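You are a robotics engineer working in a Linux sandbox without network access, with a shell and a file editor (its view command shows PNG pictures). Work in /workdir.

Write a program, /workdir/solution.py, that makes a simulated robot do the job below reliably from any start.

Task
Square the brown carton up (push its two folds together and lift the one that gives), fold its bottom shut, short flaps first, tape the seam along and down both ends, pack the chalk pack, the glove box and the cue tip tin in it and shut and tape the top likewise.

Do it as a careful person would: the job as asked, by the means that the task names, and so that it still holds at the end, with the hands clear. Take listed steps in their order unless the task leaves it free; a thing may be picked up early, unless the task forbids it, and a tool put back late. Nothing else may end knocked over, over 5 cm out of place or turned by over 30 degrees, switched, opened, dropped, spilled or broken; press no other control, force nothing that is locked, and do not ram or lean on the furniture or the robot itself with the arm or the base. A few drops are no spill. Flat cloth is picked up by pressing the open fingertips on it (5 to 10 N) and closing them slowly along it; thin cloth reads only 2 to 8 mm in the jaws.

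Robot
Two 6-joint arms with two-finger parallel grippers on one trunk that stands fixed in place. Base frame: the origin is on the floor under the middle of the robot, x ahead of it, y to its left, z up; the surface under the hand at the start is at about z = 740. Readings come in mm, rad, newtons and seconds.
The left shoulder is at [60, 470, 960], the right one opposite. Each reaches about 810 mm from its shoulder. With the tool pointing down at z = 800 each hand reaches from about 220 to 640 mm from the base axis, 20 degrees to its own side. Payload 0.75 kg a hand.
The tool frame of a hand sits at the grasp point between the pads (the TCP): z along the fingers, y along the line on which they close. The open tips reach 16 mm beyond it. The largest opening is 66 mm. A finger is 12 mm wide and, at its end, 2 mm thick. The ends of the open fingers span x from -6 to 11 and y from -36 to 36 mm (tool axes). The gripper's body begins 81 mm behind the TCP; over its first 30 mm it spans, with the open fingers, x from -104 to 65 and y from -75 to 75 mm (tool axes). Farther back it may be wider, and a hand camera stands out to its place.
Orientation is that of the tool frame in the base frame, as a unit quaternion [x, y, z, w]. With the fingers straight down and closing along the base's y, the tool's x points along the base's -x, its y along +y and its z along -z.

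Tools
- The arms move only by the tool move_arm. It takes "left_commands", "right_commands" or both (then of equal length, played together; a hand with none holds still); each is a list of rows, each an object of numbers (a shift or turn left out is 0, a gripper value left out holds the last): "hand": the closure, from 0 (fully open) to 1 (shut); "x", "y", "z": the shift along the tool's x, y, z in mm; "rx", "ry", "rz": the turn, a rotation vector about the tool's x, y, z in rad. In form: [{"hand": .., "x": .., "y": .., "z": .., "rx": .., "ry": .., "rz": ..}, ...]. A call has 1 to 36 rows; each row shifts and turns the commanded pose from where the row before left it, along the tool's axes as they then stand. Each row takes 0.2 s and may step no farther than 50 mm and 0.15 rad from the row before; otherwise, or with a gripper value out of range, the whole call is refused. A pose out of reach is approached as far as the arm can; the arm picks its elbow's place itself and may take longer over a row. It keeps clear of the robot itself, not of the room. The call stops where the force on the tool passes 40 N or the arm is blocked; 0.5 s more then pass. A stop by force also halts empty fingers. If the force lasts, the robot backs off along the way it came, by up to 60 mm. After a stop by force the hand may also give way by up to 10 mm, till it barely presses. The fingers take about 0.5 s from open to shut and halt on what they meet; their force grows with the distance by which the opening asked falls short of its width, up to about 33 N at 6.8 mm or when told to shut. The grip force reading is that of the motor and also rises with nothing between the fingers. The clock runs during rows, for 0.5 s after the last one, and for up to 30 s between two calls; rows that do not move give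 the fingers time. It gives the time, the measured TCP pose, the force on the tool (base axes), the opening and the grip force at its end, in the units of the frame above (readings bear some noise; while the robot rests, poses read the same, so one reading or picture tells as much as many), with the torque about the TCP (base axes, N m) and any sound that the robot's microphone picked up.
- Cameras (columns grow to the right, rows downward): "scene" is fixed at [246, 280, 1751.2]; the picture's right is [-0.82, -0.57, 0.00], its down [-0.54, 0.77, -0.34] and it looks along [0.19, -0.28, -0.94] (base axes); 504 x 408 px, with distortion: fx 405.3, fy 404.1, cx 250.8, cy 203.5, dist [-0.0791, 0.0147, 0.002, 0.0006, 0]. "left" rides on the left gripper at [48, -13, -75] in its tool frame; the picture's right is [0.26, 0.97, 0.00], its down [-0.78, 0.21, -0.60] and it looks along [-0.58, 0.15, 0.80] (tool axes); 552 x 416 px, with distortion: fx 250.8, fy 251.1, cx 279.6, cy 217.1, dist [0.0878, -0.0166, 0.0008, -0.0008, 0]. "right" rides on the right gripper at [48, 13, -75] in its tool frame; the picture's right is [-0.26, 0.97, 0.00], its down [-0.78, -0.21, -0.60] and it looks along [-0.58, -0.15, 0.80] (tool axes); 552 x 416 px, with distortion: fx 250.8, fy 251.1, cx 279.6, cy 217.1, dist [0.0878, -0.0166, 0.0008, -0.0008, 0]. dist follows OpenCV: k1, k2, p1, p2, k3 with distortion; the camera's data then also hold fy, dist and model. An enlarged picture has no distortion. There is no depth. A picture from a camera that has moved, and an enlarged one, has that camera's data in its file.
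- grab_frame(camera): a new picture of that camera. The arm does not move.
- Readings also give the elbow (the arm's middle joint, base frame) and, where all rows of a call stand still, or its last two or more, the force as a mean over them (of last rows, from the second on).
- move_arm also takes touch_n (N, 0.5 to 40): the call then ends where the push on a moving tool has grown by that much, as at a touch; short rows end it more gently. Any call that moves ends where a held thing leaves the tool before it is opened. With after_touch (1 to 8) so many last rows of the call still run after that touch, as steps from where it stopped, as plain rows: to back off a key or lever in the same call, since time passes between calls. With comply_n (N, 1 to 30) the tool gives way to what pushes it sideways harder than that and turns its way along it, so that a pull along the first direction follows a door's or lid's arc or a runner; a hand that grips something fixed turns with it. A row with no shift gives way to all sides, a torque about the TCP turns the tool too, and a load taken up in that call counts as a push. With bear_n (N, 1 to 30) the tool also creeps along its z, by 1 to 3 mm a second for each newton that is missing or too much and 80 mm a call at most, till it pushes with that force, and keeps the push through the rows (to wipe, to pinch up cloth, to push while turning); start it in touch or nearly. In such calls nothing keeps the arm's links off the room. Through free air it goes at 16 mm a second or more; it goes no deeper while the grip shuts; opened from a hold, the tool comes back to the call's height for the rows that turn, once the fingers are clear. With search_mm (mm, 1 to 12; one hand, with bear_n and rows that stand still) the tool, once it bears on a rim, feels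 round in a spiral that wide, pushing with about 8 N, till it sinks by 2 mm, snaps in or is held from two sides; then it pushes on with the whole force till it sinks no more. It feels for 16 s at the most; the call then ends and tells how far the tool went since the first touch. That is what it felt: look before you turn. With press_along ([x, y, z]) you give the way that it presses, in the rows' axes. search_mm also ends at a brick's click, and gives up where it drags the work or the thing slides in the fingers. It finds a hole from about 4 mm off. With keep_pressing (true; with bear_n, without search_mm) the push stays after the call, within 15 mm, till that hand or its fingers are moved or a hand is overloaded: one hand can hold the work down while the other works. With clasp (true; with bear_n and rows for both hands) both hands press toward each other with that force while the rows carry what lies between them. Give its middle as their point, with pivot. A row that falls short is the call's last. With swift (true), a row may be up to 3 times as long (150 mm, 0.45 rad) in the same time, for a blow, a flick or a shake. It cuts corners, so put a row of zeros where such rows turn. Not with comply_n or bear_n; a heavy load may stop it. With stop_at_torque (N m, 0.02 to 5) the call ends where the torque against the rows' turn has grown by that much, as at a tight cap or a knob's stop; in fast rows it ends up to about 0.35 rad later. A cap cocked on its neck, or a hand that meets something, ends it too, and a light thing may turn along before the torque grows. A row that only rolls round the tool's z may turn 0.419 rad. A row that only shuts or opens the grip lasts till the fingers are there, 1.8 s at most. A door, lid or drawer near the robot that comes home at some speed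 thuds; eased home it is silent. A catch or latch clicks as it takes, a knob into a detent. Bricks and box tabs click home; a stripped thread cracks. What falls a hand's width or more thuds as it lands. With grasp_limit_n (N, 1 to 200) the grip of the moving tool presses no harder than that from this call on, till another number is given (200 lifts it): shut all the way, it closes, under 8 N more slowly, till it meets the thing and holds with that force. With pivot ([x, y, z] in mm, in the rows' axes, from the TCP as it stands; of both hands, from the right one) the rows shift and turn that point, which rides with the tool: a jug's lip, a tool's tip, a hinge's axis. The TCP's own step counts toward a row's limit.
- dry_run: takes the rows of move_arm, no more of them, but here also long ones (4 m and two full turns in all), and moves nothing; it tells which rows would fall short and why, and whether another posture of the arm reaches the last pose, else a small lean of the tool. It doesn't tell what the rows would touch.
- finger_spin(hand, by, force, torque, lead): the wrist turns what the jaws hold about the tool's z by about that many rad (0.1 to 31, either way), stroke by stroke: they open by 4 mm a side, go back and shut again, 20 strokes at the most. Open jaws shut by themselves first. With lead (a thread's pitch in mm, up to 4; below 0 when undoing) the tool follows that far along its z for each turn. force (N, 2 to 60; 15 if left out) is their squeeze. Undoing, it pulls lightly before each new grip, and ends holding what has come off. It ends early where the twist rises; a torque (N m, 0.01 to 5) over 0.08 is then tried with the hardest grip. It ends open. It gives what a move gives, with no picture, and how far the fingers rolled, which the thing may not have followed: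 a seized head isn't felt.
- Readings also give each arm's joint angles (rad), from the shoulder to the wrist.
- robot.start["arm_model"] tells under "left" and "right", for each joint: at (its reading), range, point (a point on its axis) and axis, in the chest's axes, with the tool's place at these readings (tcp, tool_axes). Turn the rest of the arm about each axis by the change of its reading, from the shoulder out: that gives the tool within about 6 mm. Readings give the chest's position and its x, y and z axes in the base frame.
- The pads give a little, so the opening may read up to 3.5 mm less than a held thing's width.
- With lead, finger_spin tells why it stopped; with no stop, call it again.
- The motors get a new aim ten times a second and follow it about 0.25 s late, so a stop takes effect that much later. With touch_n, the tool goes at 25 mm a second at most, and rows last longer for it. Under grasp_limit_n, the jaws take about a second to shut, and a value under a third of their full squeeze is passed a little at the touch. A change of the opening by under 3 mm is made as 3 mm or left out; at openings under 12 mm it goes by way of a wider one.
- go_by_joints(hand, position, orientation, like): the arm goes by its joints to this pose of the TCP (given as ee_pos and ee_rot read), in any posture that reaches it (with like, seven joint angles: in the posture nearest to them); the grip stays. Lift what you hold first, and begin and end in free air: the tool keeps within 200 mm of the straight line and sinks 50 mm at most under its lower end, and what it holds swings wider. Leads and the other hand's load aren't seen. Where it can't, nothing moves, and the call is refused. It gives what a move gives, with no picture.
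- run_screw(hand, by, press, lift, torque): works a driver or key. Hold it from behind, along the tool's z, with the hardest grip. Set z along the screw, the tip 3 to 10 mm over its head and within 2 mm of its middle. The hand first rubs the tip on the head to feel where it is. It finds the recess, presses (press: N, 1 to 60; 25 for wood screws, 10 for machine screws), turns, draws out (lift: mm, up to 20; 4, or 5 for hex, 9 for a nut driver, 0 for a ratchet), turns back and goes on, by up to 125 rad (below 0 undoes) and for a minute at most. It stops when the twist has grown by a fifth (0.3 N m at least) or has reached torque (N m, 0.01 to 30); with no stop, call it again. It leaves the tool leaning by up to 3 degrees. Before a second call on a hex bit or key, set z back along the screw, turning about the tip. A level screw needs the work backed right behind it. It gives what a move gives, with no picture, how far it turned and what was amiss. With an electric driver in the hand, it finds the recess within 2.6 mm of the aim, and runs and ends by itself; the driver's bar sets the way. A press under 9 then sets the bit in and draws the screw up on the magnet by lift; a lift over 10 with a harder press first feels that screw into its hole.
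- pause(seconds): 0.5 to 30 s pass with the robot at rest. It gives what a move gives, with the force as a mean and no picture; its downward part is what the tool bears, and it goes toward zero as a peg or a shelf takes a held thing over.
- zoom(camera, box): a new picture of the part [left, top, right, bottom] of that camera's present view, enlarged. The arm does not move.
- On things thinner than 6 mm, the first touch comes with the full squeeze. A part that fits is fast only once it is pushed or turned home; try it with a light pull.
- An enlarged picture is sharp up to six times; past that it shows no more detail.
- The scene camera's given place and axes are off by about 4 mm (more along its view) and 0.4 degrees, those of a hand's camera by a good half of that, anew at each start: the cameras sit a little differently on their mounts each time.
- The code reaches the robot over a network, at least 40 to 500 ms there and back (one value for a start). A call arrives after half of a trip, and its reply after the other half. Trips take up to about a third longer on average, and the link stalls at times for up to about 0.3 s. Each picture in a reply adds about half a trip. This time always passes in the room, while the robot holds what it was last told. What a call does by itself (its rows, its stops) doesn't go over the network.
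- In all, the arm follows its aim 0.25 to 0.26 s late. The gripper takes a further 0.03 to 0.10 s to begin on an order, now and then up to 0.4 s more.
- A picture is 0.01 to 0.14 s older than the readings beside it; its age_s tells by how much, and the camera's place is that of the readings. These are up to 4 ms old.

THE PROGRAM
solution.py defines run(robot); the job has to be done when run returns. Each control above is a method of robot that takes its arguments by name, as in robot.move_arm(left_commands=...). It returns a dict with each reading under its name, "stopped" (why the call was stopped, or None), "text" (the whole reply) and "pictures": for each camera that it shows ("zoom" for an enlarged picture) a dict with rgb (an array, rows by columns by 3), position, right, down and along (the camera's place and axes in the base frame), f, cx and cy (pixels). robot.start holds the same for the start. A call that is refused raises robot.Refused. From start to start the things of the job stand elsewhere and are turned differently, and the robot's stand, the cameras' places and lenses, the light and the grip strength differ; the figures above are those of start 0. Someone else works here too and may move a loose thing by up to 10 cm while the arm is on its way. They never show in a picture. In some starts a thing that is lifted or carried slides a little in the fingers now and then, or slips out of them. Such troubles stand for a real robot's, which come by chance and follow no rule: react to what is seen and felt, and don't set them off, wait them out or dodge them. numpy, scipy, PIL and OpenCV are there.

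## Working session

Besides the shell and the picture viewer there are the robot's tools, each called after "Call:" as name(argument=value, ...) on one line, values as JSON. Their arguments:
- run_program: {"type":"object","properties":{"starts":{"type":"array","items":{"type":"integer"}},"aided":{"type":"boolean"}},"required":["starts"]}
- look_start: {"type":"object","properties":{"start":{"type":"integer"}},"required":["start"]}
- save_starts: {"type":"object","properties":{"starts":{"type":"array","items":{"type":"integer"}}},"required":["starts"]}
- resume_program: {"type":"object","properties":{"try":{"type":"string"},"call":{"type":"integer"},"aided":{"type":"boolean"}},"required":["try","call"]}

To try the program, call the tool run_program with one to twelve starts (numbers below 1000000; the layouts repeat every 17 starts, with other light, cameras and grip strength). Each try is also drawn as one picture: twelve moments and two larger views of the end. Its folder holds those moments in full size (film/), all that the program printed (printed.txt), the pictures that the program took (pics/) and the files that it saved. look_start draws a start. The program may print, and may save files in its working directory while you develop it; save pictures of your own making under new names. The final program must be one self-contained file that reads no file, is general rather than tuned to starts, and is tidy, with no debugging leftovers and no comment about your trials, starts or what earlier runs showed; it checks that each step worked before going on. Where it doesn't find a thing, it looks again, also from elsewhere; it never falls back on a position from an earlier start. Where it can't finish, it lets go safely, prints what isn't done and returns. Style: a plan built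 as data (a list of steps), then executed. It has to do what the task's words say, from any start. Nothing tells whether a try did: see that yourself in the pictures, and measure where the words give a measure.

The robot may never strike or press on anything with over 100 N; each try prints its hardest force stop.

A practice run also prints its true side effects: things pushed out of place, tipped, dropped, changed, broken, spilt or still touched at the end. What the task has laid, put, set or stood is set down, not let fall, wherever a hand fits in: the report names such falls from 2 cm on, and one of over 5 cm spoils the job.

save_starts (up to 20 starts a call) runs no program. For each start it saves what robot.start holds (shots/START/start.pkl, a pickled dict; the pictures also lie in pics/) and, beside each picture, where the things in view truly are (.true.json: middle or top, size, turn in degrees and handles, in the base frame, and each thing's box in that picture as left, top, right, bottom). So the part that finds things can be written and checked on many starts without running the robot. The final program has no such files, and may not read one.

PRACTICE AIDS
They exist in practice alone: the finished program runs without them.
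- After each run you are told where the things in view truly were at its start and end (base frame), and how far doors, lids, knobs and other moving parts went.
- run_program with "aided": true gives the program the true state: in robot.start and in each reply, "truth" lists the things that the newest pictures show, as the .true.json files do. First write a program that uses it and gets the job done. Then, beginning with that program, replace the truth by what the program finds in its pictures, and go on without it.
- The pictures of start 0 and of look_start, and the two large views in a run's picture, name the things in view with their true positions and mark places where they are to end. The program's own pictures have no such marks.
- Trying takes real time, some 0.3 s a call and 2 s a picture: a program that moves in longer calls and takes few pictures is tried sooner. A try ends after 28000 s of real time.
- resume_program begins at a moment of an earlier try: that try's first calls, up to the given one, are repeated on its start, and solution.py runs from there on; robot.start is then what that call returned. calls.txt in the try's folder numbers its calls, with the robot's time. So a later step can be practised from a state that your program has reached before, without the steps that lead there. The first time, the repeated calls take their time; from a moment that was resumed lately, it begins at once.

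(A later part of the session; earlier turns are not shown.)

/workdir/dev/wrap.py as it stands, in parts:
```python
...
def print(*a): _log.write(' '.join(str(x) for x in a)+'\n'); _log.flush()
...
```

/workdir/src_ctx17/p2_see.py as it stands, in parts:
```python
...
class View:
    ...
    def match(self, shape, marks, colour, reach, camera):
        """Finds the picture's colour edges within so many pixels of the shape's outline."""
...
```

```bash
cd /workdir; cat src/p2_see.py
```

```text
# ---------------------------------------------------------------- shapes

class Boxes:
    """A shape made of boxes: their centres, their axes (as rows) and their half sizes."""

    CORNERS = np.array([[i, j, k] for i in (-1, 1) for j in (-1, 1) for k in (-1, 1)], float)

    def __init__(self, centres, axes, halves):
        self.centres, self.axes, self.halves = (np.asarray(v, float) for v in (centres, axes, halves))

    @classmethod
    def of(cls, parts):
        return cls(*zip(*parts))

    def placed(self, R, origin):
        return Boxes(self.centres @ R.T + origin, self.axes @ R.T, self.halves)

    def corners(self):
        return self.centres[:, None] + (self.CORNERS * self.halves[:, None]) @ self.axes

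    def distance(self, points):
        local = np.abs(np.einsum("bij,nbj->nbi", self.axes, points[:, None] - self.centres)) - self.halves
        return float((np.linalg.norm(np.maximum(local, 0), axis=2) + np.minimum(local.max(2), 0)).min())

    def without(self, box):
        return Boxes(*(np.delete(v, box, 0) for v in (self.centres, self.axes, self.halves)))

    def hit_by(self, origin, rays, reach=np.inf):
        start = np.einsum("bij,bj->bi", self.axes, origin - self.centres)
        step = (rays @ self.axes.reshape(-1, 3).T).reshape(len(rays), len(start), 3) + 1e-12
        a, b = (-self.halves - start) / step, (self.halves - start) / step
        return (np.minimum(np.maximum(a, b).min(2), reach) > np.maximum(np.minimum(a, b).max(2), 0)).any(1)

    def marks(self, spacing):
        """Points along the edges, as the box, the axis of the edge and the place in the box."""
        found = []
        for b, half in enumerate(self.halves):
            for k in np.nonzero(half > 3.5)[0]:
                n = max(2, int(2 * half[k] / spacing))
                for t in ((np.arange(n) + 0.5) / n * 2 - 1) * (half[k] - 2):
                    for s1, s2 in ((1, 1), (1, -1), (-1, 1), (-1, -1)):
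                        place = half.copy()
                        place[k], place[k - 1], place[k - 2] = t, s1 * half[k - 1], s2 * half[k - 2]
                        found.append((b, k, place))
        return [np.array(v) for v in zip(*found)]

    def points(self, box, place):
        return self.centres[box] + np.einsum("ni,nij->nj", place, self.axes[box])


def block(centre, size):
    return [(centre, np.eye(3), np.array(size) / 2)]


def drum(centre, radius, height, n=8):
    half = [radius, radius * np.tan(np.pi / 2 / n), height / 2]
    return [(centre, about_z(np.pi * k / n), half) for k in range(n)]


LENGTH, WIDTH, BOARD, FLAP = 220.0, 150.0, 3.5, 76.0
LONG_CREASE, SHORT_CREASE = 50.75, 46.5


def tube(skew, lower=(0, 0, 0, 0), upper=(0, 0, 0, 0)):
    """The carton round its middle, its length along x; flaps count from -y, +x, +y, -x, inward positive."""
    a, b = X * LENGTH / 2, heading(180 - skew) * WIDTH / 2
    parts = []
    for i, (middle, along) in enumerate(((-b, a), (a, b), (b, -a), (-a, -b))):
        d = unit(along)
        out = cross(d, Z)
        middle = middle + out * BOARD / 2
        crease, half_flap = (SHORT_CREASE, 72.0) if i % 2 else (LONG_CREASE, 107.2)
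        parts.append((middle, [d, out, Z], [norm(along) + 0.4, BOARD / 2, crease]))
        for end, angle in ((-Z, lower[i]), (Z, upper[i])):
            u = end * cos(angle) - out * sin(angle)
            parts.append((middle + end * crease + u * FLAP / 2, [d, cross(u, d), u], [half_flap, BOARD / 2, FLAP / 2]))
    return Boxes.of(parts)


LYING, INVERTED, UPRIGHT = "lying", "inverted", "upright"
MIDDLE = {INVERTED: 126.25, UPRIGHT: 52.5}


@dataclass
class Carton:
    """The carton's stance, pose, skew and upper flaps.

    Lying, the pose is that of the wall it lies on, with the open ends along the heading;
    else it is that of its middle, with the seam along the heading.
    """
    stance: str
    pose: np.ndarray
    skew: float = 90.0
    flaps: tuple = (0, 0, 0, 0)
    taped: bool = False

    @property
    def axes(self):
        return heading(self.pose[2]), heading(self.pose[2] + 90)

    @property
    def crease(self):
        return TABLE + MIDDLE[self.stance] + LONG_CREASE

    def point(self, along, across, z):
        ahead, left = self.axes
        return np.array([self.pose[0], self.pose[1], z]) + ahead * along + left * across

    def local(self, point):
        return np.array([(point - self.point(0, 0, 0)) @ axis for axis in self.axes])

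    def numbers(self):
        return np.array([*self.pose, self.skew, *self.flaps], float)

    def given(self, numbers):
        return replace(self, pose=np.array(numbers[:3]), skew=numbers[3], flaps=tuple(numbers[4:]))

    def shape(self):
        if self.stance == LYING:
            middle = Z * BOARD + (Z * sin(self.skew) - Y * cos(self.skew)) * WIDTH / 2
            return on_table(tube(self.skew).placed(np.column_stack([Y, Z, X]), middle), self.pose)
        lower = (90 if self.stance == UPRIGHT else 0,) * 4
        return on_table(tube(self.skew, lower, self.flaps).placed(np.eye(3), Z * MIDDLE[self.stance]), self.pose)


GUN_MIDDLE = 28.5
HANDLE = np.array([-76.0, -17, GUN_MIDDLE])
UPTURNED_SAG = 9.0
ROLL_MIDDLE, ROLL_RADIUS = np.array([36, 9, GUN_MIDDLE]), 53.5
TAPE_ROLL = drum(ROLL_MIDDLE, ROLL_RADIUS, 48)


def gun_handle(length):
    """So much of the rounded handle as lies next to the roll."""
    middle = (-24 - length / 2, -17, GUN_MIDDLE)
    return block(middle, (length, 24, 24)) + block(middle, (length - 2, 18, 30))


def upturned(parts):
    """Parts of the gun turned over about the line on which the fingers close on its handle, which then sinks."""
    return Boxes.of(parts).placed(np.eye(3), -HANDLE).placed(turn(Y * 184.5), HANDLE - Z * UPTURNED_SAG)


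def on_edge(parts):
    """Parts of the gun standing on its roll and the handle's tail, the roll over the origin."""
    return Boxes.of(parts).placed(np.eye(3), -ROLL_MIDDLE).placed(turn(-Y * 20.6) @ turn(-X * 90), Z * ROLL_RADIUS)


# Each colour is one or more ranges: middle hue, half their width and least saturation.
CARD = ((30.5, 7.5, 0.32),)
RED = ((2, 9, 0.3),)
WARM = ((15, 27, 0.25),)
ORANGE = ((17.5, 5.5, 0.38), (21, 6, 0.79))
GREEN = ((130, 30, 0.28),)
BLUE = ((218, 22, 0.28),)

Kind = namedtuple("Kind", "colour shape size period")
CHALK, GLOVE, TIN = "chalk pack", "glove box", "cue tip tin"
GUN, UPTURNED_GUN, GUN_ON_EDGE = "tape gun", "upturned tape gun", "tape gun on edge"
KINDS = {
    CHALK: Kind(BLUE, Boxes.of(block((0, 0, 13), (96, 49, 26))), (96, 49, 26), 180),
    GLOVE: Kind(GREEN, Boxes.of(block((0, 0, 16), (80, 44, 32))), (80, 44, 32), 180),
    TIN: Kind(ORANGE, Boxes.of(drum((0, 0, 20), 25.3, 8, 6)), (51, 51, 24), 0),
    GUN: Kind(WARM, Boxes.of(TAPE_ROLL + gun_handle(129)), (307, 125, 58), 360),
    UPTURNED_GUN: Kind(WARM, upturned(TAPE_ROLL + gun_handle(129)), (307, 125, 58), 360),
    GUN_ON_EDGE: Kind(WARM, on_edge(TAPE_ROLL + gun_handle(129)), (280, 58, 160), 360),
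}
# The tape roll's colour is too like the card's to search by, so the gun is sought by what shows of its red hub and handle.
SOUGHT = {
    **KINDS,
    GUN: Kind(RED, Boxes.of(drum((36, 9, 50), 38, 6) + gun_handle(129)), (240, 76, 58), 360),
    UPTURNED_GUN: Kind(RED, upturned(block((-101, -17, GUN_MIDDLE), (102, 23, 24)) + block((36, 33, 5), (46, 22, 4))), (240, 60, 58), 360),
    GUN_ON_EDGE: Kind(RED, on_edge(gun_handle(129)), (129, 60, 50), 360),
}


def on_table(shape, pose):
    return shape.placed(turn(Z * pose[2]), [pose[0], pose[1], TABLE])


# ---------------------------------------------------------------- seeing

def ramp(v):
    return np.clip(v, 0, 1)


def tint(rgb, colour):
    """How surely, from 0 to 1, white-balanced pixels are of a colour."""
    hue, saturation, value = np.moveaxis(cv2.cvtColor(rgb, cv2.COLOR_RGB2HSV), -1, 0)
    depth = np.max([np.minimum((half - np.abs(wrap(hue - middle))) / 2, (saturation - least) / 0.08)
                    for middle, half, least in colour], 0)
    return ramp(depth + 0.5) * ramp((value - 0.22) / 0.12)


def table_grey(rgb):
    rgb = rgb[::2, ::2].reshape(-1, 3) + 2.0
    grey = (np.ptp(np.log(rgb), axis=1) < 0.16) & (rgb.mean(1) > 65)
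    return np.median(rgb[grey], 0) if grey.sum() > 1500 else None


Match = namedtuple("Match", "box place ray normal pixel")


class View:
    """A picture, undistorted and white-balanced, with the place of its camera."""

    def __init__(self, camera, picture, white, joints):
        self.camera, self.joints = camera, joints
        self.f, self.centre = picture["f"], np.array([picture["cx"], picture["cy"]])
        rgb = np.ascontiguousarray(picture["rgb"])
        if picture.get("dist") is not None:
            given, wanted = (np.array([[self.f, 0, self.centre[0]], [0, fy, self.centre[1]], [0, 0, 1]])
                             for fy in (picture.get("fy", self.f), self.f))
            rgb = cv2.undistort(rgb, given, np.array(picture["dist"], float), None, wanted)
        self.rgb = (cv2.GaussianBlur(rgb.astype(np.float32), (0, 0), 0.5) + 2) / np.float32(white)
        self.size = np.array(rgb.shape[1::-1])
        u, _, v = np.linalg.svd(np.column_stack([picture["right"], picture["down"], picture["along"]]))
        self.given = self.C, self.R = np.array(picture["position"], float), u @ v
        self.dusk = 0.38
        self.votes = {}

    def lit(self, rgb):
        """Pixels darker than `dusk` may be the robot, so they say nothing about what is behind."""
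        return ramp((rgb.mean(-1) - self.dusk) / 0.12)

    def corrected(self, trim):
        """The camera's true place, from six numbers for its mount and six for its arm's joints."""
        C, R = self.given
        if self.joints is None:
            return C + trim[:3], turn(trim[3:6]) @ R
        p0, R0 = forward(self.camera, self.joints)
        p1, R1 = forward(self.camera, self.joints + np.radians(trim[6:]))
        return p1 + R1 @ (R0.T @ (C - p0) + trim[:3]), R1 @ turn(trim[3:6]) @ R0.T @ R

    def pixels(self, rays):
        return np.clip(self.centre + self.f * rays[..., :2] / np.maximum(rays[..., 2:], 1e-3), -8000, 8000)

    def project(self, points):
        return self.pixels((points - self.C) @ self.R)

    def sample(self, pixels):
        return cv2.remap(self.rgb, pixels.astype(np.float32), None, cv2.INTER_LINEAR, borderValue=(0.01,) * 3)

    def blank(self, shape):
        """Darkens a shape's outline, so that it says nothing about what it may hide."""
        for box in self.project(shape.corners()).astype(np.int32):
            hull = cv2.convexHull(box)
            cv2.fillConvexPoly(self.rgb, hull, (0.01,) * 3)
            cv2.polylines(self.rgb, [hull], True, (0.01,) * 3, 7)

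    def vote(self, colour):
        """Per pixel: for the colour (1), against it (-1) or silent (0)."""
        if colour not in self.votes:
            own = cv2.morphologyEx(tint(self.rgb, colour), cv2.MORPH_CLOSE, np.ones((3, 3)))
            self.votes[colour] = own - (1 - own) * self.lit(self.rgb)
        return self.votes[colour]

    def cover(self, corners, colour):
        """The votes within a shape's outline and the outline's area, both in square mm."""
        rays = (corners - self.C) @ self.R
        pixels = self.pixels(rays)
        low = np.clip(pixels.min((0, 1)), 0, self.size).astype(int)
        high = np.clip(pixels.max((0, 1)) + 2, 0, self.size).astype(int)
        if (high <= low).any():
            return np.zeros(2)
        mask = np.zeros((high - low)[::-1], np.uint8)
        for box in np.round((pixels - low) * 8).astype(np.int32):
            cv2.fillConvexPoly(mask, cv2.convexHull(box), 1, shift=3)
        area = cv2.countNonZero(mask) * (max(rays[..., 2].mean(), 50) / self.f) ** 2
        return area * np.array([cv2.mean(self.vote(colour)[low[1]:high[1], low[0]:high[0]], mask)[0], 1])

    def blobs(self, colour, height, least):
        """Where patches of a colour would lie if they were at that height."""
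        _, _, stats, middles = cv2.connectedComponentsWithStats((self.vote(colour) > 0.5).astype(np.uint8))
        for area, middle in zip(stats[1:, 4], middles[1:]):
            ray = self.R @ np.append((middle - self.centre) / self.f, 1)
            depth = (height - self.C[2]) / min(ray[2], -1e-3)
            if area > 12 and area * (depth / self.f) ** 2 > least:
                yield self.C + ray * depth

    def contrast(self, points, directions):
        """How plainly, from 0 to 1, the picture shows an edge of the given direction at each point."""
        pixels = self.project(points)
        along = self.project(points + directions) - pixels
        along /= np.linalg.norm(along, axis=1)[:, None] + 1e-9
        across = along[:, ::-1] * [-1, 1]
        rows = [np.log(0.06 + self.sample(pixels[:, None] + along[:, None] * s + across[:, None] * np.arange(-3, 4)[:, None]))
                for s in (-3, 0, 3)]
        steps = np.array([row[:, 2:] - row[:, :-2] for row in rows])
        steady = np.linalg.norm(steps.mean(0), axis=2) - 1.5 * np.linalg.norm(steps.std(0), axis=2)
        return ramp(steady.max(1) / 0.1)

    def match(self, shape, marks, colour, reach, camera):
        """Finds the picture's colour edges within so many pixels of the shape's outline."""
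        (box, axis, place), (C, R) = marks, camera
        ray = shape.points(box, place) - C
        ray /= np.linalg.norm(ray, axis=1)[:, None]
        normal = np.cross(ray, shape.axes[box, axis])
        slant, pixels = np.linalg.norm(normal, axis=1), self.pixels(ray @ R)
        k = np.nonzero((slant > 0.3) & (pixels > 4).all(1) & (pixels < self.size - 5).all(1))[0]
        ray, normal = ray[k], normal[k] / slant[k, None]
        ahead, behind = (shape.hit_by(C, ray + s / self.f * normal) for s in (0.15, -0.15))
        normal[ahead] *= -1
        k, ray, normal = (v[ahead != behind] for v in (k, ray, normal))
        bold = shape.hit_by(C, ray - 4 / self.f * normal) & ~shape.hit_by(C, ray + 5 / self.f * normal)
        k, ray, normal = k[bold], ray[bold] @ R, normal[bold] @ R
        pixel = ray[:, 2] ** 1.5 / self.f
        if not len(k):
            return Match(box[k], place[k], ray, normal, pixel)
        t = np.arange(-reach - 4, reach + 4.1, 0.5)
        rgb = self.sample(self.pixels(ray[:, None] + normal[:, None] * (t * pixel[:, None])[..., None]))
        own = tint(rgb, colour)
        inside, outside = (np.cumsum(np.pad(v, ((0, 0), (1, 0))), 1) for v in (own, (1 - own) * self.lit(rgb)))
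        j = np.arange(8, len(t) - 8)
        clear = (inside[:, j - 1] - inside[:, j - 8]) * (outside[:, j + 9] - outside[:, j + 2]) / 49
        best = (clear * (1 - 0.25 * (t[j] / reach) ** 2)).argmax(1)
        rows = np.arange(len(k))
        across = (rgb - rgb.mean(2, keepdims=True))[rows[:, None], j[best][:, None] + np.arange(-7, 8)]
        fall = np.einsum("nij,nj->ni", across[:, :-1] - across[:, 1:], across[:, :4].mean(1) - across[:, -4:].mean(1))
        fall = np.maximum(fall, 0) ** 2 + 1e-12
        shift = t[j[best]] + fall @ np.arange(-3.25, 3.5, 0.5) / fall.sum(1)
        ray = ray + normal * (shift * pixel)[:, None]
        good = clear[rows, best] > 0.55
        return Match(box[k][good], place[k][good], ray[good], normal[good], pixel[good])


def misfit(camera, shape, match):
    """How many pixels the shape's outline lies outside the matched edges."""
    ray = (shape.points(match.box, match.place) - camera[0]) @ camera[1]
    return ((ray / np.linalg.norm(ray, axis=1)[:, None] - match.ray) * match.normal).sum(1) / match.pixel


def least_squares(residuals, x, prior, spread, scale, rounds):
    """Robust Gauss-Newton with a Gaussian prior; gives the estimate and its standard deviations."""
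    stiffness = np.diag((2 * scale / np.asarray(spread, float)) ** 2)
    for _ in range(rounds):
        r = residuals(x)
        J = np.column_stack([(residuals(x + 1e-3 * e) - r) / 1e-3 for e in np.eye(len(x))])
        w = 1 / (1 + (r / scale) ** 2)
        H = J.T @ (J * w[:, None]) + stiffness
        x = x - np.linalg.solve(H, J.T @ (w * r) + stiffness @ (x - prior))
    return x, 2 * scale * np.sqrt(np.diag(np.linalg.inv(H)))


def cover(views, shape, colour):
    corners = shape.corners()
    return sum(view.cover(corners, colour) for view in views)


def climb(views, build, colour, x, steps, halvings):
    """Pattern search for the parameters whose outlines hold most of the colour and least else."""
    x, steps = np.array(x, float), np.array(steps, float)
    best = cover(views, build(x), colour)[0]
    for _ in range(halvings):
        for _ in range(12):
            before = best
            for move in np.diag(steps)[steps > 0]:
                for trial in (x + move, x - move):
                    score = cover(views, build(trial), colour)[0]
                    if score > best + 1:
                        x, best = trial, score
                        break
            if best == before:
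                break
        steps /= 2
    return x, best


Fit = namedtuple("Fit", "x doubt edges share matches")


def refine(views, build, colour, x, spread, reaches=(8, 4, 3), spacing=9, nudge=0.25):
    """Fits the parameters to the colour edges; counts the edges that agree and their share of those found.

    Each camera may turn a little as well, since none is placed exactly.
    """
    n, build = len(x), lru_cache(2)(build)
    prior = x = np.concatenate([x, np.zeros(2 * len(views))])
    spread = np.concatenate([spread, np.full(2 * len(views), nudge)])
    marks = build(tuple(x[:n])).marks(spacing)

    def cameras(trial):
        return [(view.C, view.R @ turn([*angles, 0])) for view, angles in zip(views, trial[n:].reshape(-1, 2))]

    def residuals(trial):
        shape = build(tuple(trial[:n]))
        return np.concatenate([misfit(camera, shape, match) for camera, match in zip(cameras(trial), matches)])

    for reach in reaches:
        matches = [view.match(build(tuple(x[:n])), marks, colour, reach, camera) for view, camera in zip(views, cameras(x))]
        x, doubt = least_squares(residuals, x, prior, spread, reach / 5, 3)
    agree = np.abs(residuals(x)) < 1.5
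    return Fit(x[:n], doubt[:n], int(agree.sum()), agree.sum() / max(1, len(agree)), matches)


def search(views, kind, guess):
    """The rough poses at which a kind of thing explains much of its colour in the views that show any, the best first."""
    anchor = kind.shape.centres[0] * [1, 1, 0]
    shape = kind.shape.placed(np.eye(3), -anchor)

    def build(x):
        return on_table(shape, x)

    seeds, showing = [], []
    for view in views:
        blobs = [p for p in view.blobs(kind.colour, TABLE + 0.8 * kind.size[2], 0.15 * kind.size[1] ** 2)
                 if 200 < p[0] < 800 and abs(p[1]) < 800]
        showing += [view] * bool(blobs)
        for p in blobs:
            seeds += [p] * all(norm(p - s) > 30 for s in seeds)
    starts = [(p[0], p[1], yaw) for p in seeds for yaw in range(0, max(kind.period, 1), 60)]
    starts += [guess + turn(Z * guess[2]) @ anchor] if seeds and guess is not None else []
    steps = np.array([kind.size[1] / 4, kind.size[1] / 4, 16 * bool(kind.period)])
    peaks, poses = sorted((climb(showing, build, kind.colour, s, steps, 3) for s in starts), key=lambda peak: -peak[1]), []
    for x, score in peaks:
        if not poses or score > 0.5 * peaks[0][1] and len(poses) < 2 and abs(wrap(x[2] - poses[0][2], kind.period or 1)) > 120:
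            x, _ = climb(showing, build, kind.colour, x, steps / 4, 3)
            poses.append(x - turn(Z * x[2]) @ anchor)
    return poses


Sighting = namedtuple("Sighting", "merit name pose")


def sightings(views, name, guess):
    """The poses (x, y, yaw) at which a loose thing's outline fits the views."""
    kind, sought = KINDS[name], SOUGHT[name]
    for x in search(views, sought, guess):
        fit = refine(views, lambda x: on_table(kind.shape, x), kind.colour, x, (10, 10, 10 if kind.period else 0.01), spacing=4)
        seen = max(view.cover(on_table(sought.shape, fit.x).corners(), sought.colour)[0] for view in views)
        whole = len({box for match in fit.matches for box in match.box}) / len(kind.shape.centres)
        if fit.edges >= 15 and fit.share >= 0.6 and fit.doubt.max() <= 4 and seen >= 0.3 * sought.size[1] ** 2 and whole >= 0.5:
            yield Sighting(fit.edges * seen, name, np.array([fit.x[0], fit.x[1], wrap(fit.x[2], kind.period or 360)]))


def find_thing(views, names, guesses):
    """The best sighting of a thing that may lie in any of the ways named, or None."""
    found = [sighting for name in names for sighting in sightings(views, name, guesses.get(name))]
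    return max(found, key=lambda sighting: sighting.merit, default=None)


def has_moved(views, name, pose):
    """Whether views from close by, which tell little along a long thing, show it away from its pose."""
    kind = KINDS[name]
    shifts = [np.abs((seen - pose) @ turn(Z * pose[2])) for seen in search(views, SOUGHT[name], pose)]
    return all(along > min(kind.size[0] / 3, 32) or across > 14 or abs(wrap(spin, kind.period or 1)) > 12
               for along, across, spin in shifts)


FLAP_ANGLES = np.arange(-60, 121, 3)
FLAP_RIM = np.array([(a, 1, 0) for a in np.linspace(-0.85, 0.85, 10)]
                    + [(a, b, 0) for a in (-1, 1) for b in np.linspace(-0.4, 0.8, 6)])


def flap_evidence(views, carton, i):
    """For each angle, how well the views show the free edges of an upper flap standing so."""
    box, points, directions = 3 * i + 2, [], []
    for angle in FLAP_ANGLES:
        shape = replace(carton, flaps=(angle,) * 4).shape()
        axes = shape.axes[box][[0, 2, 1]]
        points.append(shape.centres[box] + FLAP_RIM * shape.halves[box][[0, 2, 1]] @ axes)
        directions.append(axes[(FLAP_RIM[:, 1] < 1).astype(int)])
    points, directions, rest = np.vstack(points), np.vstack(directions), carton.shape().without(box)
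    votes = sum((view.contrast(points, directions) - 0.3) * ~rest.hit_by(view.C, points - view.C, 0.995) for view in views)
    return votes.reshape(len(FLAP_ANGLES), -1).sum(1)


def with_flaps_seen(views, carton):
    """The carton with each upper flap at the angle that the views support best."""
    for i in (0, 2) * 2 if min(carton.flaps[0::2]) > 35 else (0, 2, 1, 3) * 2:
        merit = flap_evidence(views, carton, i) - np.minimum(np.abs(FLAP_ANGLES - carton.flaps[i]) / 12, 3)
        carton = replace(carton, flaps=carton.flaps[:i] + (FLAP_ANGLES[merit.argmax()],) + carton.flaps[i + 1:])
    return carton


def find_carton(views, expected):
    """The carton near where and how it is expected, or None."""
    def build(x):
        return expected.given(x).shape()

    standing = expected.stance != LYING
    skew = 0 if standing or expected.skew < 10 else 8
    x, _ = climb(views, build, CARD, expected.numbers(), (20, 20, 8, skew, 0, 0, 0, 0), 5)
    spread = (10, 10, 5, 3 if standing else 0.05 + skew) + (0.01 if expected.taped else 4,) * 4
    fit = refine(views, build, CARD, x, spread)
    if standing and not expected.taped:
        x = with_flaps_seen(views, expected.given(np.r_[fit.x[:4], x[4:]])).numbers()
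        fit = refine(views, build, CARD, x, spread[:4] + (1.5,) * 4)
    if fit.edges < 50 or fit.share < 0.7 or fit.doubt[:3].max() > 4.5:
        return None
    return expected.given(fit.x)


def edges_of(view, shape):
    """Matches a shape in a view whose camera is only roughly placed; None if it does not fit well."""
    def build(x):
        return shape.placed(np.eye(3), np.array(x[:3]) - view.C).placed(turn(x[3:]), view.C)

    fit = refine([view], build, CARD, np.zeros(6), (20, 20, 20, 6, 6, 6), (30, 16, 8, 4, 3))
    return fit.matches[0] if fit.edges >= 50 and fit.share > 0.85 else None


def fit_trims(views, matches, carton):
    """Finds the cameras' mounts, the joints' offsets and the flat carton's pose that explain all edges."""
    arm = [2, 2, 3, 0.25, 0.25, 0.25, 3, 3, 3, 3, 3, 3]
    spread = [50, 50, 10] + [5, 5, 7, 0.5, 0.5, 0.5] + arm + arm
    parts = {"scene": slice(3, 9), "left": slice(9, 21), "right": slice(21, 33)}
    x = prior = np.concatenate([carton.pose, np.zeros(30)])
    flat = replace(carton, pose=ZERO).shape().placed(np.eye(3), -Z * TABLE)

    def residuals(trial):
        shape = on_table(flat, trial)
        return np.concatenate([misfit(v.corrected(trial[parts[v.camera]]), shape, m) for v, m in zip(views, matches)])

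    for scale, rounds in ((4, 3), (2, 1), (0.6, 3)):
        x, _ = least_squares(residuals, x, prior, spread, scale, rounds)
    return x[:3], {camera: x[part] for camera, part in parts.items()}, np.median(np.abs(residuals(x)))
```

```bash
cd /workdir; cat src/p5_items.py src/p8_pack.py; cat dev/wrap.py
```

```text
# ---------------------------------------------------------------- loose things

ITEMS = (TIN, GLOVE, CHALK)
PACKING_POSE = np.array([400.0, -20, 0])
PACKING_TILT = 28
FLOOR = 2 * BOARD

Grasp = namedtuple("Grasp", "aim way tilt along rise")


def closure_for(opening):
    return max(0.0, 1 - opening / 66)


def body_of(name, pose):
    """A plain box round a loose thing."""
    size = KINDS[name].size
    return on_table(Boxes.of(drum((0, 0, 12), 25.5, 24, 4) if name == TIN else block((0, 0, size[2] / 2), size)), pose)


def grasp_on(name, pose, way, tilt, along, rise=0):
    """A grasp across a thing, the fingertips leaning along it in the direction `way`, the camera below."""
    ahead, size = heading(way), KINDS[name].size
    p = np.array([pose[0], pose[1], TABLE + max(size[2] - 6, 23) + rise]) + ahead * along
    return Grasp(Aim(p, frame(leaning(ahead, tilt), -ahead), grip=closure_for(size[1] + 16)), way, tilt, along, rise)


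def backed(aim, distance):
    return aim.but(-aim.R[:, 2] * distance)


def neighbours(job, name):
    return [body_of(other, job.things[other]) for other in ITEMS if other != name and other not in job.packed]


def gap_to(shapes, name, pose):
    """How far a thing lying there would keep from the shapes."""
    corners = body_of(name, pose).corners().reshape(-1, 3)
    outline = np.vstack([(corners + np.roll(corners, k, 0)) / 2 for k in (0, 2, 4)])
    return min((shape.distance(outline) for shape in shapes), default=np.inf)


def grasp_room(job, name, aim, carton):
    """How freely the left hand gets to a grasp and away: the least of joint margin and clearance."""
    arm = job.arms["left"]
    ease = arm.ease([backed(aim, 100), aim, aim.but(Z * 40), backed(aim.but(Z * 40), 70)])
    if ease < 0:
        return ease
    points = aim.p + HAND_POINTS @ aim.R.T
    sweep = np.vstack([points, points + Z * 40] + [points - aim.R[:, 2] * d for d in (15, 50, 100)])
    return min([ease, *rooms_left(sweep[4:], TABLE, max(630, aim.p[0] + 50)), carton.distance(sweep) - 6]
               + [other.distance(sweep) for other in neighbours(job, name)])


def ways_along(name, pose):
    return range(0, 360, 15) if name == TIN else (pose[2], pose[2] + 180)


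def packing_grasp(job, name, pose, carton, room=3):
    """The grasp by which a thing lying there can go straight into the carton, or None."""
    grasps = [grasp_on(name, pose, way, PACKING_TILT, 0 if name == TIN else 16) for way in ways_along(name, pose)]
    rooms = [min(grasp_room(job, name, g.aim, carton), 12) - abs(wrap(g.way + 50)) / 100 for g in grasps]
    return grasps[int(np.argmax(rooms))] if max(rooms) > room else None


def shifting_grasp(job, name, pose, carton):
    """The plainest grasp that reaches a thing, or None."""
    reach = -(KINDS[name].size[0] / 2 - 26)
    grasps = [grasp_on(name, pose, way, tilt, along, rise) for way in ways_along(name, pose)
              for tilt in (0, 10, 20, 30, 40, 50) for along in {0, reach} for rise in (0, 7)]
    grasps.sort(key=lambda g: abs(g.tilt - 20) / 2 - g.along / 2 + abs(wrap(g.way + 40)) / 20 + 3 * g.rise)
    for least in (5, 1):
        for grasp in grasps:
            if grasp_room(job, name, grasp.aim, carton) > least:
                return grasp
    return None


def holds(job, hand, width):
    return width - 7 < job.arms[hand].opening < width + 4


def sighted(job, name, hand, target):
    """Corrects a thing's pose, where it can, by a look from a hand that hovers near it; False if it is no longer there."""
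    pose, views = job.things[name], job.views_past_carton(target, 60 + KINDS[name].size[0] / 2, hand)
    seen = find_thing(views, [name], job.things)
    if seen is None:
        return not has_moved(views, name, pose)
    if norm(seen.pose[:2] - pose[:2]) > 15 or abs(wrap(seen.pose[2] - pose[2], KINDS[name].period or 1)) > 8:
        return False
    job.things[name] = seen.pose
    return True


def close_in(job, name, grasp, wary):
    """Nears a grasp in stages, with a look at each; gives it as corrected, or None if the thing is no longer there."""
    job.travel(left=backed(grasp.aim, 100))
    yaw = job.things[name][2]
    if not sighted(job, name, "left", grasp.aim.p):
        return None
    pose = job.things[name]
    grasp = grasp_on(name, pose, grasp.way + wrap(pose[2] - yaw, 180), *grasp[2:])
    job.move(20, 1, left=backed(grasp.aim, 45))
    if wary and has_moved(job.views_past_carton(grasp.aim.p, 150, "left"), name, pose):
        return None
    job.move((15, 8), 1, left=[backed(grasp.aim, 30), grasp.aim])
    return grasp


def pick_up(job, name, choose):
    """Takes a thing with the left hand; gives the grasp, or None if there is none."""
    arm, width = job.arms["left"], KINDS[name].size[1]
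    for attempt in range(5):
        grasp = choose(job, name, job.things[name], job.carton.shape())
        if grasp is None:
            return None
        grasp = close_in(job, name, grasp, wary=attempt < 3)
        if grasp:
            job.grip("left", 1, grasp_limit_n=25)
        if grasp and holds(job, "left", width):
            arm.weight = 0.6
            arm.carried = (body_of(name, job.things[name]).corners().reshape(-1, 3) - grasp.aim.p) @ grasp.aim.R
            job.held["left"], job.grasp = name, grasp
            lifted = grasp.aim.but(Z * 40, grip=1)
            job.move((10, 20), left=[lifted, backed(lifted, 70)])
            if holds(job, "left", width):
                return grasp
        release(job, "left", 66)
        job.withdraw()
        job.locate([name])
    raise Setback(f"the {name} could not be taken")


def release(job, hand, opening):
    arm = job.arms[hand]
    job.held.pop(hand, None)
    arm.weight, arm.carried = 0.0, np.zeros((0, 3))
    job.grip(hand, closure_for(opening))


def in_the_way(job, name, pose):
    """Whether a thing lies where the carton is to be squared, turned and packed."""
    corners = body_of(name, pose).corners().reshape(-1, 3)
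    near_fold = job.carton.stance == LYING and any(abs(a) < 110 and b < 175 for a, b in map(job.carton.local, corners))
    return near_fold or ((corners[:, 0] < 600) & (corners[:, 1] < 165)).any()


def open_carton():
    return Carton(UPRIGHT, PACKING_POSE, flaps=(-35, 0, -35, 0)).shape()


def lies_ready(job, name, pose, room=3):
    return not in_the_way(job, name, pose) and packing_grasp(job, name, pose, open_carton(), room) is not None


def free_spot(job, name, grasp):
    """The nearest handy place for a thing held so, and the aim that sets it down there."""
    carton = job.carton.shape()
    spots = [np.array([x, y, way], float) for x in range(340, 531, 30) for y in range(220, 431, 30) for way in (-60, -30, 0, -90)]
    spots.sort(key=lambda s: norm(s[:2] - job.things[name][:2]) + abs(wrap(s[2] - grasp.way)))
    for gap, room in ((45, 10), (25, 8), (25, 4)):
        for spot in spots:
            if gap_to(neighbours(job, name) + [carton], name, spot) > gap and lies_ready(job, name, spot, room):
                aim = grasp_on(name, spot, spot[2], *grasp[2:]).aim.but(grip=1)
                if grasp_room(job, name, aim, carton) > 3:
                    return spot, aim
    raise Setback(f"there is no room to put the {name} aside")


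def set_down(job):
    """Sets what the left hand holds down at a handy place."""
    name = job.held.get("left")
    if name is None:
        return
    if not holds(job, "left", KINDS[name].size[1]):
        return release(job, "left", 66)
    spot, aim = free_spot(job, name, job.grasp)
    job.travel(left=backed(aim.but(Z * 40), 70))
    job.move((20, 10, 4), 1, left=[aim.but(Z * 40), aim.but(Z * 10), aim.but(-Z * 3)])
    release(job, "left", KINDS[name].size[1] + 16)
    job.things[name] = spot
    job.move((10, 25), left=[backed(aim.but(grip=None), 35), backed(aim.but(grip=None), 100)])


def drawing_path(job, hand, start, end, force, shapes):
    """The shut fingertips' way down onto a thing's top and along the table with it, or None."""
    def tips(t, up, tilt, roll, press=0.0):
        p = start + (end - start) * t
        outwards = unit((p - shoulder(hand)) * [1, 1, 0])
        return Aim(p + Z * up, frame(leaning(outwards, tilt * (1 - 0.6 * t)), outwards) @ turn(Z * roll),
                   (unit(end - start) * 0.5 * (t > 0) - Z) * press, 1, np.array([-6, 0, 16.0]))

    def merit(path):
        sweep = np.vstack([aim.tcp + HAND_POINTS[6:] @ aim.R.T for aim in path])
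        return min([job.arms[hand].ease(path), 8] + [shape.distance(sweep) for shape in shapes])

    paths = [[backed(tips(0, 50, tilt, roll), 90), tips(0, 30, tilt, roll), tips(0, 0, tilt, roll)]
             + [tips(t, 0, tilt, roll, force) for t in (0, 0.1, 0.5, 1)] + [tips(1, 80, tilt, roll)]
             for tilt in range(20, 53, 4) for roll in (16, -16)]
    path = max(paths, key=merit)
    return path if merit(path) > 0 else None


def draw(job, hand, name, path):
    """Runs a drawing path, unless the thing is no longer there."""
    hover, over, *rest = path
    job.travel(**{hand: hover})
    job.move(20, 1, **{hand: over})
    moved = has_moved(job.views_past_carton(over.p, 60 + KINDS[name].size[0] / 2, hand), name, job.things[name])
    job.move((8, 8, 8, 8, 8, 15), **{hand: hover if moved else rest})


def shift_thing(job, name):
    """Brings a thing to a handy place or, if it lies too far off to be grasped, nearer; False if it is out of reach."""
    if pick_up(job, name, shifting_grasp):
        set_down(job)
        return True
    pose, size = job.things[name], np.array(KINDS[name].size, float)
    middle, axes, inner = np.array([pose[0], pose[1], TABLE + size[2]]), turn(Z * pose[2]), (size / 2 - 18) * [1, 1, 0]
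    homewards = (shoulder("left") - middle) * [1, 1, 0]
    start = middle + axes @ np.clip(homewards @ axes, -inner, inner)
    path = drawing_path(job, "left", start, start + unit(homewards) * 90, 5, neighbours(job, name) + [job.carton.shape()])
    if path:
        draw(job, "left", name, path)
    return bool(path)


def make_ready(job, names):
    """Moves things until each of those named lies out of the way and handy to be packed."""
    loose = [name for name in ITEMS if name not in job.packed]
    for _ in range(9):
        job.locate(loose)
        awkward = [name for name in names if not lies_ready(job, name, job.things[name])]
        if not awkward:
            return
        awkward.sort(key=lambda name: (shifting_grasp(job, name, job.things[name], job.carton.shape()) is None,
                                       norm(job.things[name][:2] - shoulder("left")[:2])))
        if not any(shift_thing(job, name) for name in awkward):
            raise Setback("out of reach: " + ", ".join(awkward))
    raise Setback("the things do not come to lie handy")


# ---------------------------------------------------------------- packing

def stowing(c, grasp, along, rise, roll=0):
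    """The aim that holds a thing across the carton, that far along it and that high over its floor."""
    left = c.axes[1]
    return Aim(c.point(along, -36, grasp.aim.p[2] + FLOOR + rise + 25 * sin(roll)),
               turn(-left * roll) @ frame(leaning(-left, grasp.tilt), left))


def backstop(c, gap, push=0.0):
    """The shut right fingers at the near wall, which keep the carton from sliding."""
    ahead = c.axes[0]
    return Aim(c.point(-LENGTH / 2 - BOARD - gap, -19, c.crease - 16), frame(leaning(ahead, 45), -ahead), ahead * push, 1,
               np.array([-6, 0, 16.0]))


def seen_inside(job, names):
    """Which of the things show on the carton's floor from above."""
    c, found = job.carton, set()
    for along, across in ((-15, 60), (-60, 30), (30, 60)):
        job.travel(left=gaze("left", c.point(along, across, c.crease + 190), c.point(0, 0, TABLE)))
        view = job.view("left")
        for name in names:
            kind = KINDS[name]
            spots = view.blobs(kind.colour, TABLE + FLOOR + kind.size[2], 0.25 * kind.size[1] ** 2)
            if any((np.abs(c.local(p)) < [LENGTH / 2 - 8, WIDTH / 2 - 8]).all() for p in spots):
                found.add(name)
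        if found == set(names):
            break
    return found


def pack(job, name, entry, place, roll):
    """Lowers a thing in at one spot along the carton, slides it to its place, nudging others aside, and sets it down."""
    swing(job, PACKING_POSE, 25)
    job.carton = facing(job.carton, X)
    if name in job.offered and seen_inside(job, [name]):
        job.packed.append(name)
        return
    make_ready(job, [name])
    grasp = pick_up(job, name, packing_grasp)
    if grasp is None:
        raise Setback(f"the {name} cannot be grasped where it lies")
    job.offered.add(name)
    c = job.approach_carton(lambda c: {"left": stowing(c, grasp, 0, 190)})
    if place < entry:
        job.travel(right=backed(backstop(c, 20), 50))
        job.move((20, 6), right=[backstop(c, 20), backstop(c, 1)])
    if not holds(job, "left", KINDS[name].size[1]):
        raise Setback(f"the {name} has slipped out of the hand")
    try:
        job.move((20, 10, 8), left=[stowing(c, grasp, 0, 65), stowing(c, grasp, entry, 40, roll), stowing(c, grasp, entry, 5, roll)])
        if job.arms["left"].error()[2] > 14:
            raise Setback(f"the {name} does not get down to the floor")
        if place < entry:
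            job.move(5, left=stowing(c, grasp, place, 5).but(push=-c.axes[0] * 2), right=backstop(c, 1, 1.5))
        job.move(3, 1, left=stowing(c, grasp, place, -3, roll))
        release(job, "left", KINDS[name].size[1] + 8)
    finally:
        job.move((8, 12, 25), left=[stowing(c, grasp, place, 40, roll), stowing(c, grasp, 0, 70), stowing(c, grasp, 0, 190)])
    if place < entry:
        job.move(20, right=[backstop(c, 20), backed(backstop(c, 20), 50)])
    missing = set(job.packed + [name]) - seen_inside(job, job.packed + [name])
    if missing:
        raise Setback("not to be seen in the carton: " + ", ".join(missing))
    job.packed.append(name)

# ======================= dev wrapper
import pickle, base64, io, time, zlib, traceback
np.set_printoptions(precision=1, suppress=True, linewidth=220)
_log=open('log.txt','a'); T={}; J=[None]; NC=[0]
def print(*a): _log.write(' '.join(str(x) for x in a)+'\n'); _log.flush()
class Proxy:
    def __init__(s,r): s._r=r; s.start=r.start; s.Refused=r.Refused; s.t=r.start.get('clock',0); s.last=r.start
    def __getattr__(s,n):
        f=getattr(s._r,n)
        def g(**k):
            t0=s.t; r=f(**k); NC[0]+=1; s.t=r.get('clock',s.t)
            if 'left_ee_pos' in r: s.last=r
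            if r.get('truth'):
                for t in r['truth']: T[t['name']]=dict(t,n=NC[0])
            for key in r:
                if ('sound' in key or 'heard' in key) and r[key]: print('  SOUND',key,s.t,str(r[key])[:100])
            odd=[l for l in r.get('text','').splitlines() if l.strip() and l.split(':')[0] not in r and 'picture' not in l[:30]]
            if odd: open('texts.txt','a').write(f"#{NC[0]} {n} {' | '.join(odd)[:600]}\n")
            if n=='move_arm' and not r.get('stopped') and s.t-t0<0.2*max(len(k.get(h+'_commands',[])) for h in SIDE): print('  SHORT',s.t-t0,r['text'][:900])
            if r.get('stopped'): print('  STOP',s.t,r['stopped'][:250])
            return r
        return g
class _P(pickle.Pickler):
    def persistent_id(s,o):
        if isinstance(o,Proxy): return 'robot'
        if isinstance(o,View): return 'none'
        if isinstance(o,type) and globals().get(o.__name__) is o: return 'c'+o.__name__
class _U(pickle.Unpickler):
    def persistent_load(s,i): return s.robot if i=='robot' else None if i=='none' else globals()[i[1:]]
def dump(job,i):
    b=io.BytesIO(); _P(b).dump(job); open('states.txt','a').write(f'{i} {NC[0]} {job.robot.t} {base64.b64encode(zlib.compress(b.getvalue())).decode()}\n')
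def tstate():
    s=''; c=T.get('brown carton'); n=max([t['n'] for t in T.values()]+[0])
    for k,t in sorted(T.items(),key=lambda v:v[0].split()[::-1]):
        if 'now' in t and t['n']>=n-3 and abs(t['now'])>0.9:
            w=k.split()[2:]; s+=f" {''.join(x[0] if x!='bottom' else 'B' for x in w[:-1])}{'W' if w[-1]=='wall' else ''}={t['now']:.0f}"
    for k in ITEMS:
        t=T.get(k); f=T.get('brown carton')
        if t and f and t['n']>=n-3 and t['centre'][1]<90 and J[0].carton.stance==UPRIGHT:
            s+=f" {k[:2]}{np.r_[J[0].carton.local(np.array(t['centre'])),t['centre'][2]].round()}"
    return s
def tpose(c):
    n=max([t['n'] for t in T.values()]+[0]); g=lambda k:T[k] if k in T and T[k]['n']>=n-3 else None
    f=g('brown carton')
    if not f: return None
    if c.stance==LYING: return np.array([*f['centre'][:2],c.pose[2]+wrap(f['yaw']+90-c.pose[2],180)])
    yaw=c.pose[2]+wrap(f['yaw']-c.pose[2],180); w=heading(yaw+90); p=np.array(f['centre'],float); p=p+w*76.75*np.sign((c.point(0,0,0)-p)@w)
    return np.array([p[0],p[1],yaw])
def show(tag,hands=SIDE):
    j=J[0]
    for h in hands:
        a=j.arms[h]; print(f"  {tag} t={j.robot.t:.0f} {h[0]} aim{a.aim.p} err{a.error()} re{angle_between(a.pose()[1],a.aim.R):.1f} F{np.array(j.robot.last[h+'_ft_force'])} op{a.opening}")
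def snap(tag,target=None,radius=200):
    j=J[0]; j.views(j.carton_middle() if target is None else target,radius,()); t=tpose(j.carton)
    print(f'  {tag} t={j.robot.t:.0f} #{NC[0]}',None if t is None else t,'tilt',T.get('brown carton',{}).get('tilt'),tstate())
_refine=refine; LASTFIT=[None]
def refine(*a,**k): LASTFIT[0]=_refine(*a,**k); return LASTFIT[0]
def fs(): f=LASTFIT[0]; return f'n{f.edges} s{f.share:.2f} d{f.doubt[:3].max():.1f}' if f else ''
_find_carton=find_carton
def find_carton(views,e):
    c=_find_carton(views,e); x=LASTFIT[0].x; t=tpose(e.given(x))
    print(f'  carton #{NC[0]}',x,fs(),'' if c else 'REJECT','err',None if t is None else x[:3]-t,tstate()); return c
_find_thing=find_thing
def find_thing(views,names,g):
    LASTFIT[0]=None; s=_find_thing(views,names,g); name=s.name if s else names[0]; t=T.get('red tape gun' if 'gun' in name else name)
    if t and name==UPTURNED_GUN: t=dict(t,centre=list(np.array(t['centre'])+turn(Z*t['yaw'])@[-152,0,0]),yaw=t['yaw']+180)
    if t and name==GUN_ON_EDGE: t=dict(t,centre=list(np.array(t['centre'])+turn(Z*t['yaw'])@[37,0,0]))
    x=s.pose if s else None
    print(f'  {name} #{NC[0]}',x,f'm{s.merit/1000:.0f}' if s else fs(),'err',None if x is None or t is None else np.r_[x[:2]-t['centre'][:2],wrap(x[2]-t['yaw'],KINDS[name].period or 1e-6)],'' if x is not None else t and np.array(t['centre'])); return s
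_fit_trims=fit_trims
def fit_trims(views,m,c):
    r=_fit_trims(views,m,c); t=tpose(c); print('  trims',len(views),f'res {r[2]:.2f}','err',None if t is None else r[0]-t,r[1]['left'][6:],r[1]['right'][6:]); return r
import json
_view=Job.view
def view(s,camera,box=None):
    v=_view(s,camera,box); open('views.txt','a').write(json.dumps([NC[0],camera,np.median(s.greys[camera] or [np.full(3,135.)],0).tolist(),None if v.joints is None else v.joints.tolist(),v.C.tolist(),v.R.tolist()])+'\n'); return v
Job.view=view
FIRST,LAST=0,99
def run(robot):
    px=Proxy(robot); first=0
    if robot.start.get('clock',0)>0:
        first,NC[0],_,b=RESUME; u=_U(io.BytesIO(zlib.decompress(base64.b64decode(b)))); u.robot=px; job=u.load(); [job.__dict__.setdefault(k,v) for k,v in Job(px).__dict__.items()]; job.view('scene')
    else: job=Job(px)
    J[0]=job
    for i,step in list(enumerate(PLAN+CLOSING))[first:LAST+1]:
        dump(job,i); print(f'== {i} {step.title} t={px.t:.0f} #{NC[0]}')
        try: ok=carry_out(job,step) if RETRY else step.action(job,*step.arguments) or True
        except Exception: print(" <".join(f.name for f in traceback.extract_tb(__import__("sys").exc_info()[2])[1:]),"\nEXC",traceback.format_exc().splitlines()[-1]); return
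        if not ok: print('GAVE UP'); return
    dump(job,i+1); print(f'== end t={px.t:.0f} #{NC[0]}')
RETRY=False
```

```bash
cd /workdir; grep -n "def unit" -A3 src/p1_base.py; python3 - <<'E'
import glob,re
import numpy as np
rows=[]
for f in sorted(glob.glob('runs/*/log.txt')):
    n=int(f.split('/')[1].split('_')[0])
    if n<85: continue
    for l in open(f):
        m=re.match(r'\s+(upturned tape gun|tape gun on edge|tape gun) #(\d+) \[(.*?)\] m(\d+) err (None|\[(.*?)\])',l)
        if m:
            p=[float(v) for v in m[3].split()]
            e=None if m[5]=='None' else [float(v) for v in m[6].split()]
            rows.append((f.split('/')[1],m[1],int(m[2]),p,int(m[4]),e))
print(len(rows))
good=[r for r in rows if r[5] and np.hypot(*r[5][:2])<25 and abs(r[5][2])<15]
bad=[r for r in rows if r[5] and r not in good]
for k in ('tape gun','upturned tape gun','tape gun on edge'):
    g=sorted(r[4] for r in good if r[1]==k); print(k,len(g),g[:25],np.median(g) if g else None)
for r in bad: print(r)
E
```

```text
39:def unit(v):
40-    return np.asarray(v, float) / norm(v)
41-
42-
895
tape gun 856 [857, 863, 863, 869, 875, 877, 878, 885, 888, 890, 892, 897, 908, 964, 967, 968, 992, 993, 996, 1014, 1017, 1026, 1030, 1034, 1041] 1820.5
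upturned tape gun 12 [453, 481, 503, 526, 631, 637, 640, 730, 1021, 1029, 1252, 1288] 638.5
tape gun on edge 3 [363, 460, 693] 460.0
('087_start25', 'tape gun', 241, [642.6, -265.4, -165.1], 1184, [208.6, 87.6, 154.9])
('087_start25', 'tape gun', 244, [642.8, -265.3, -165.7], 1227, [208.8, 87.7, 154.3])
('087_start25', 'tape gun', 247, [642.7, -265.3, -165.6], 1219, [208.7, 87.7, 154.4])
('087_start25', 'tape gun', 250, [642.3, -265.2, -165.7], 1210, [208.3, 87.8, 154.3])
('087_start25', 'tape gun', 253, [642.6, -264.6, -165.2], 1209, [208.6, 88.4, 154.8])
('087_start25', 'tape gun', 256, [642.6, -264.5, -165.0], 1199, [208.6, 88.5, 155.0])
('087_start25', 'tape gun', 259, [642.6, -264.6, -165.1], 1211, [208.6, 88.4, 154.9])
('087_start25', 'tape gun', 262, [642.5, -264.9, -165.3], 1184, [208.5, 88.1, 154.7])
('087_start25', 'tape gun', 265, [642.5, -264.8, -165.2], 1205, [208.5, 88.2, 154.8])
('087_start25', 'tape gun', 268, [642.7, -265.1, -165.6], 1219, [208.7, 87.9, 154.4])
('087_start25', 'tape gun', 271, [642.6, -265.2, -165.5], 1215, [208.6, 87.8, 154.5])
('087_start25', 'tape gun', 274, [643.1, -265.1, -165.9], 1196, [209.1, 87.9, 154.1])
('087_start25', 'tape gun', 277, [642.8, -265.2, -165.7], 1214, [208.8, 87.8, 154.3])
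('087_start25', 'tape gun', 280, [642.6, -265.2, -165.7], 1221, [208.6, 87.8, 154.3])
('087_start25', 'tape gun', 283, [642.8, -265.2, -165.7], 1214, [208.8, 87.8, 154.3])
('087_start25', 'tape gun', 286, [643.1, -265.1, -165.8], 1200, [209.1, 87.9, 154.2])
('113_start108', 'tape gun', 236, [903.6, -202.9, 170.8], 198, [377.6, 77.1, 2.8])
('113_start108', 'tape gun', 245, [906.2, -201.4, 171.3], 198, [380.2, 78.6, 3.3])
('113_start108', 'tape gun', 254, [903.5, -203.8, 171.7], 197, [377.5, 76.2, 3.7])
('113_start108', 'upturned tape gun', 271, [680.8, -271.6, 177.1], 235, [41.2, 116.0, -156.9])
('113_start108', 'tape gun on edge', 289, [821.6, -278.0, -11.9], 167, [351.9, 26.8, -165.9])
('113_start108', 'tape gun', 292, [734.1, -253.9, 3.6], 230, [231.1, 67.1, -150.4])
('113_start108', 'tape gun', 304, [658.0, -412.6, -31.4], 296, [155.0, -91.6, 174.6])
('113_start108', 'tape gun', 321, [592.6, -375.9, 150.6], 108, [90.6, -54.9, -3.4])
```

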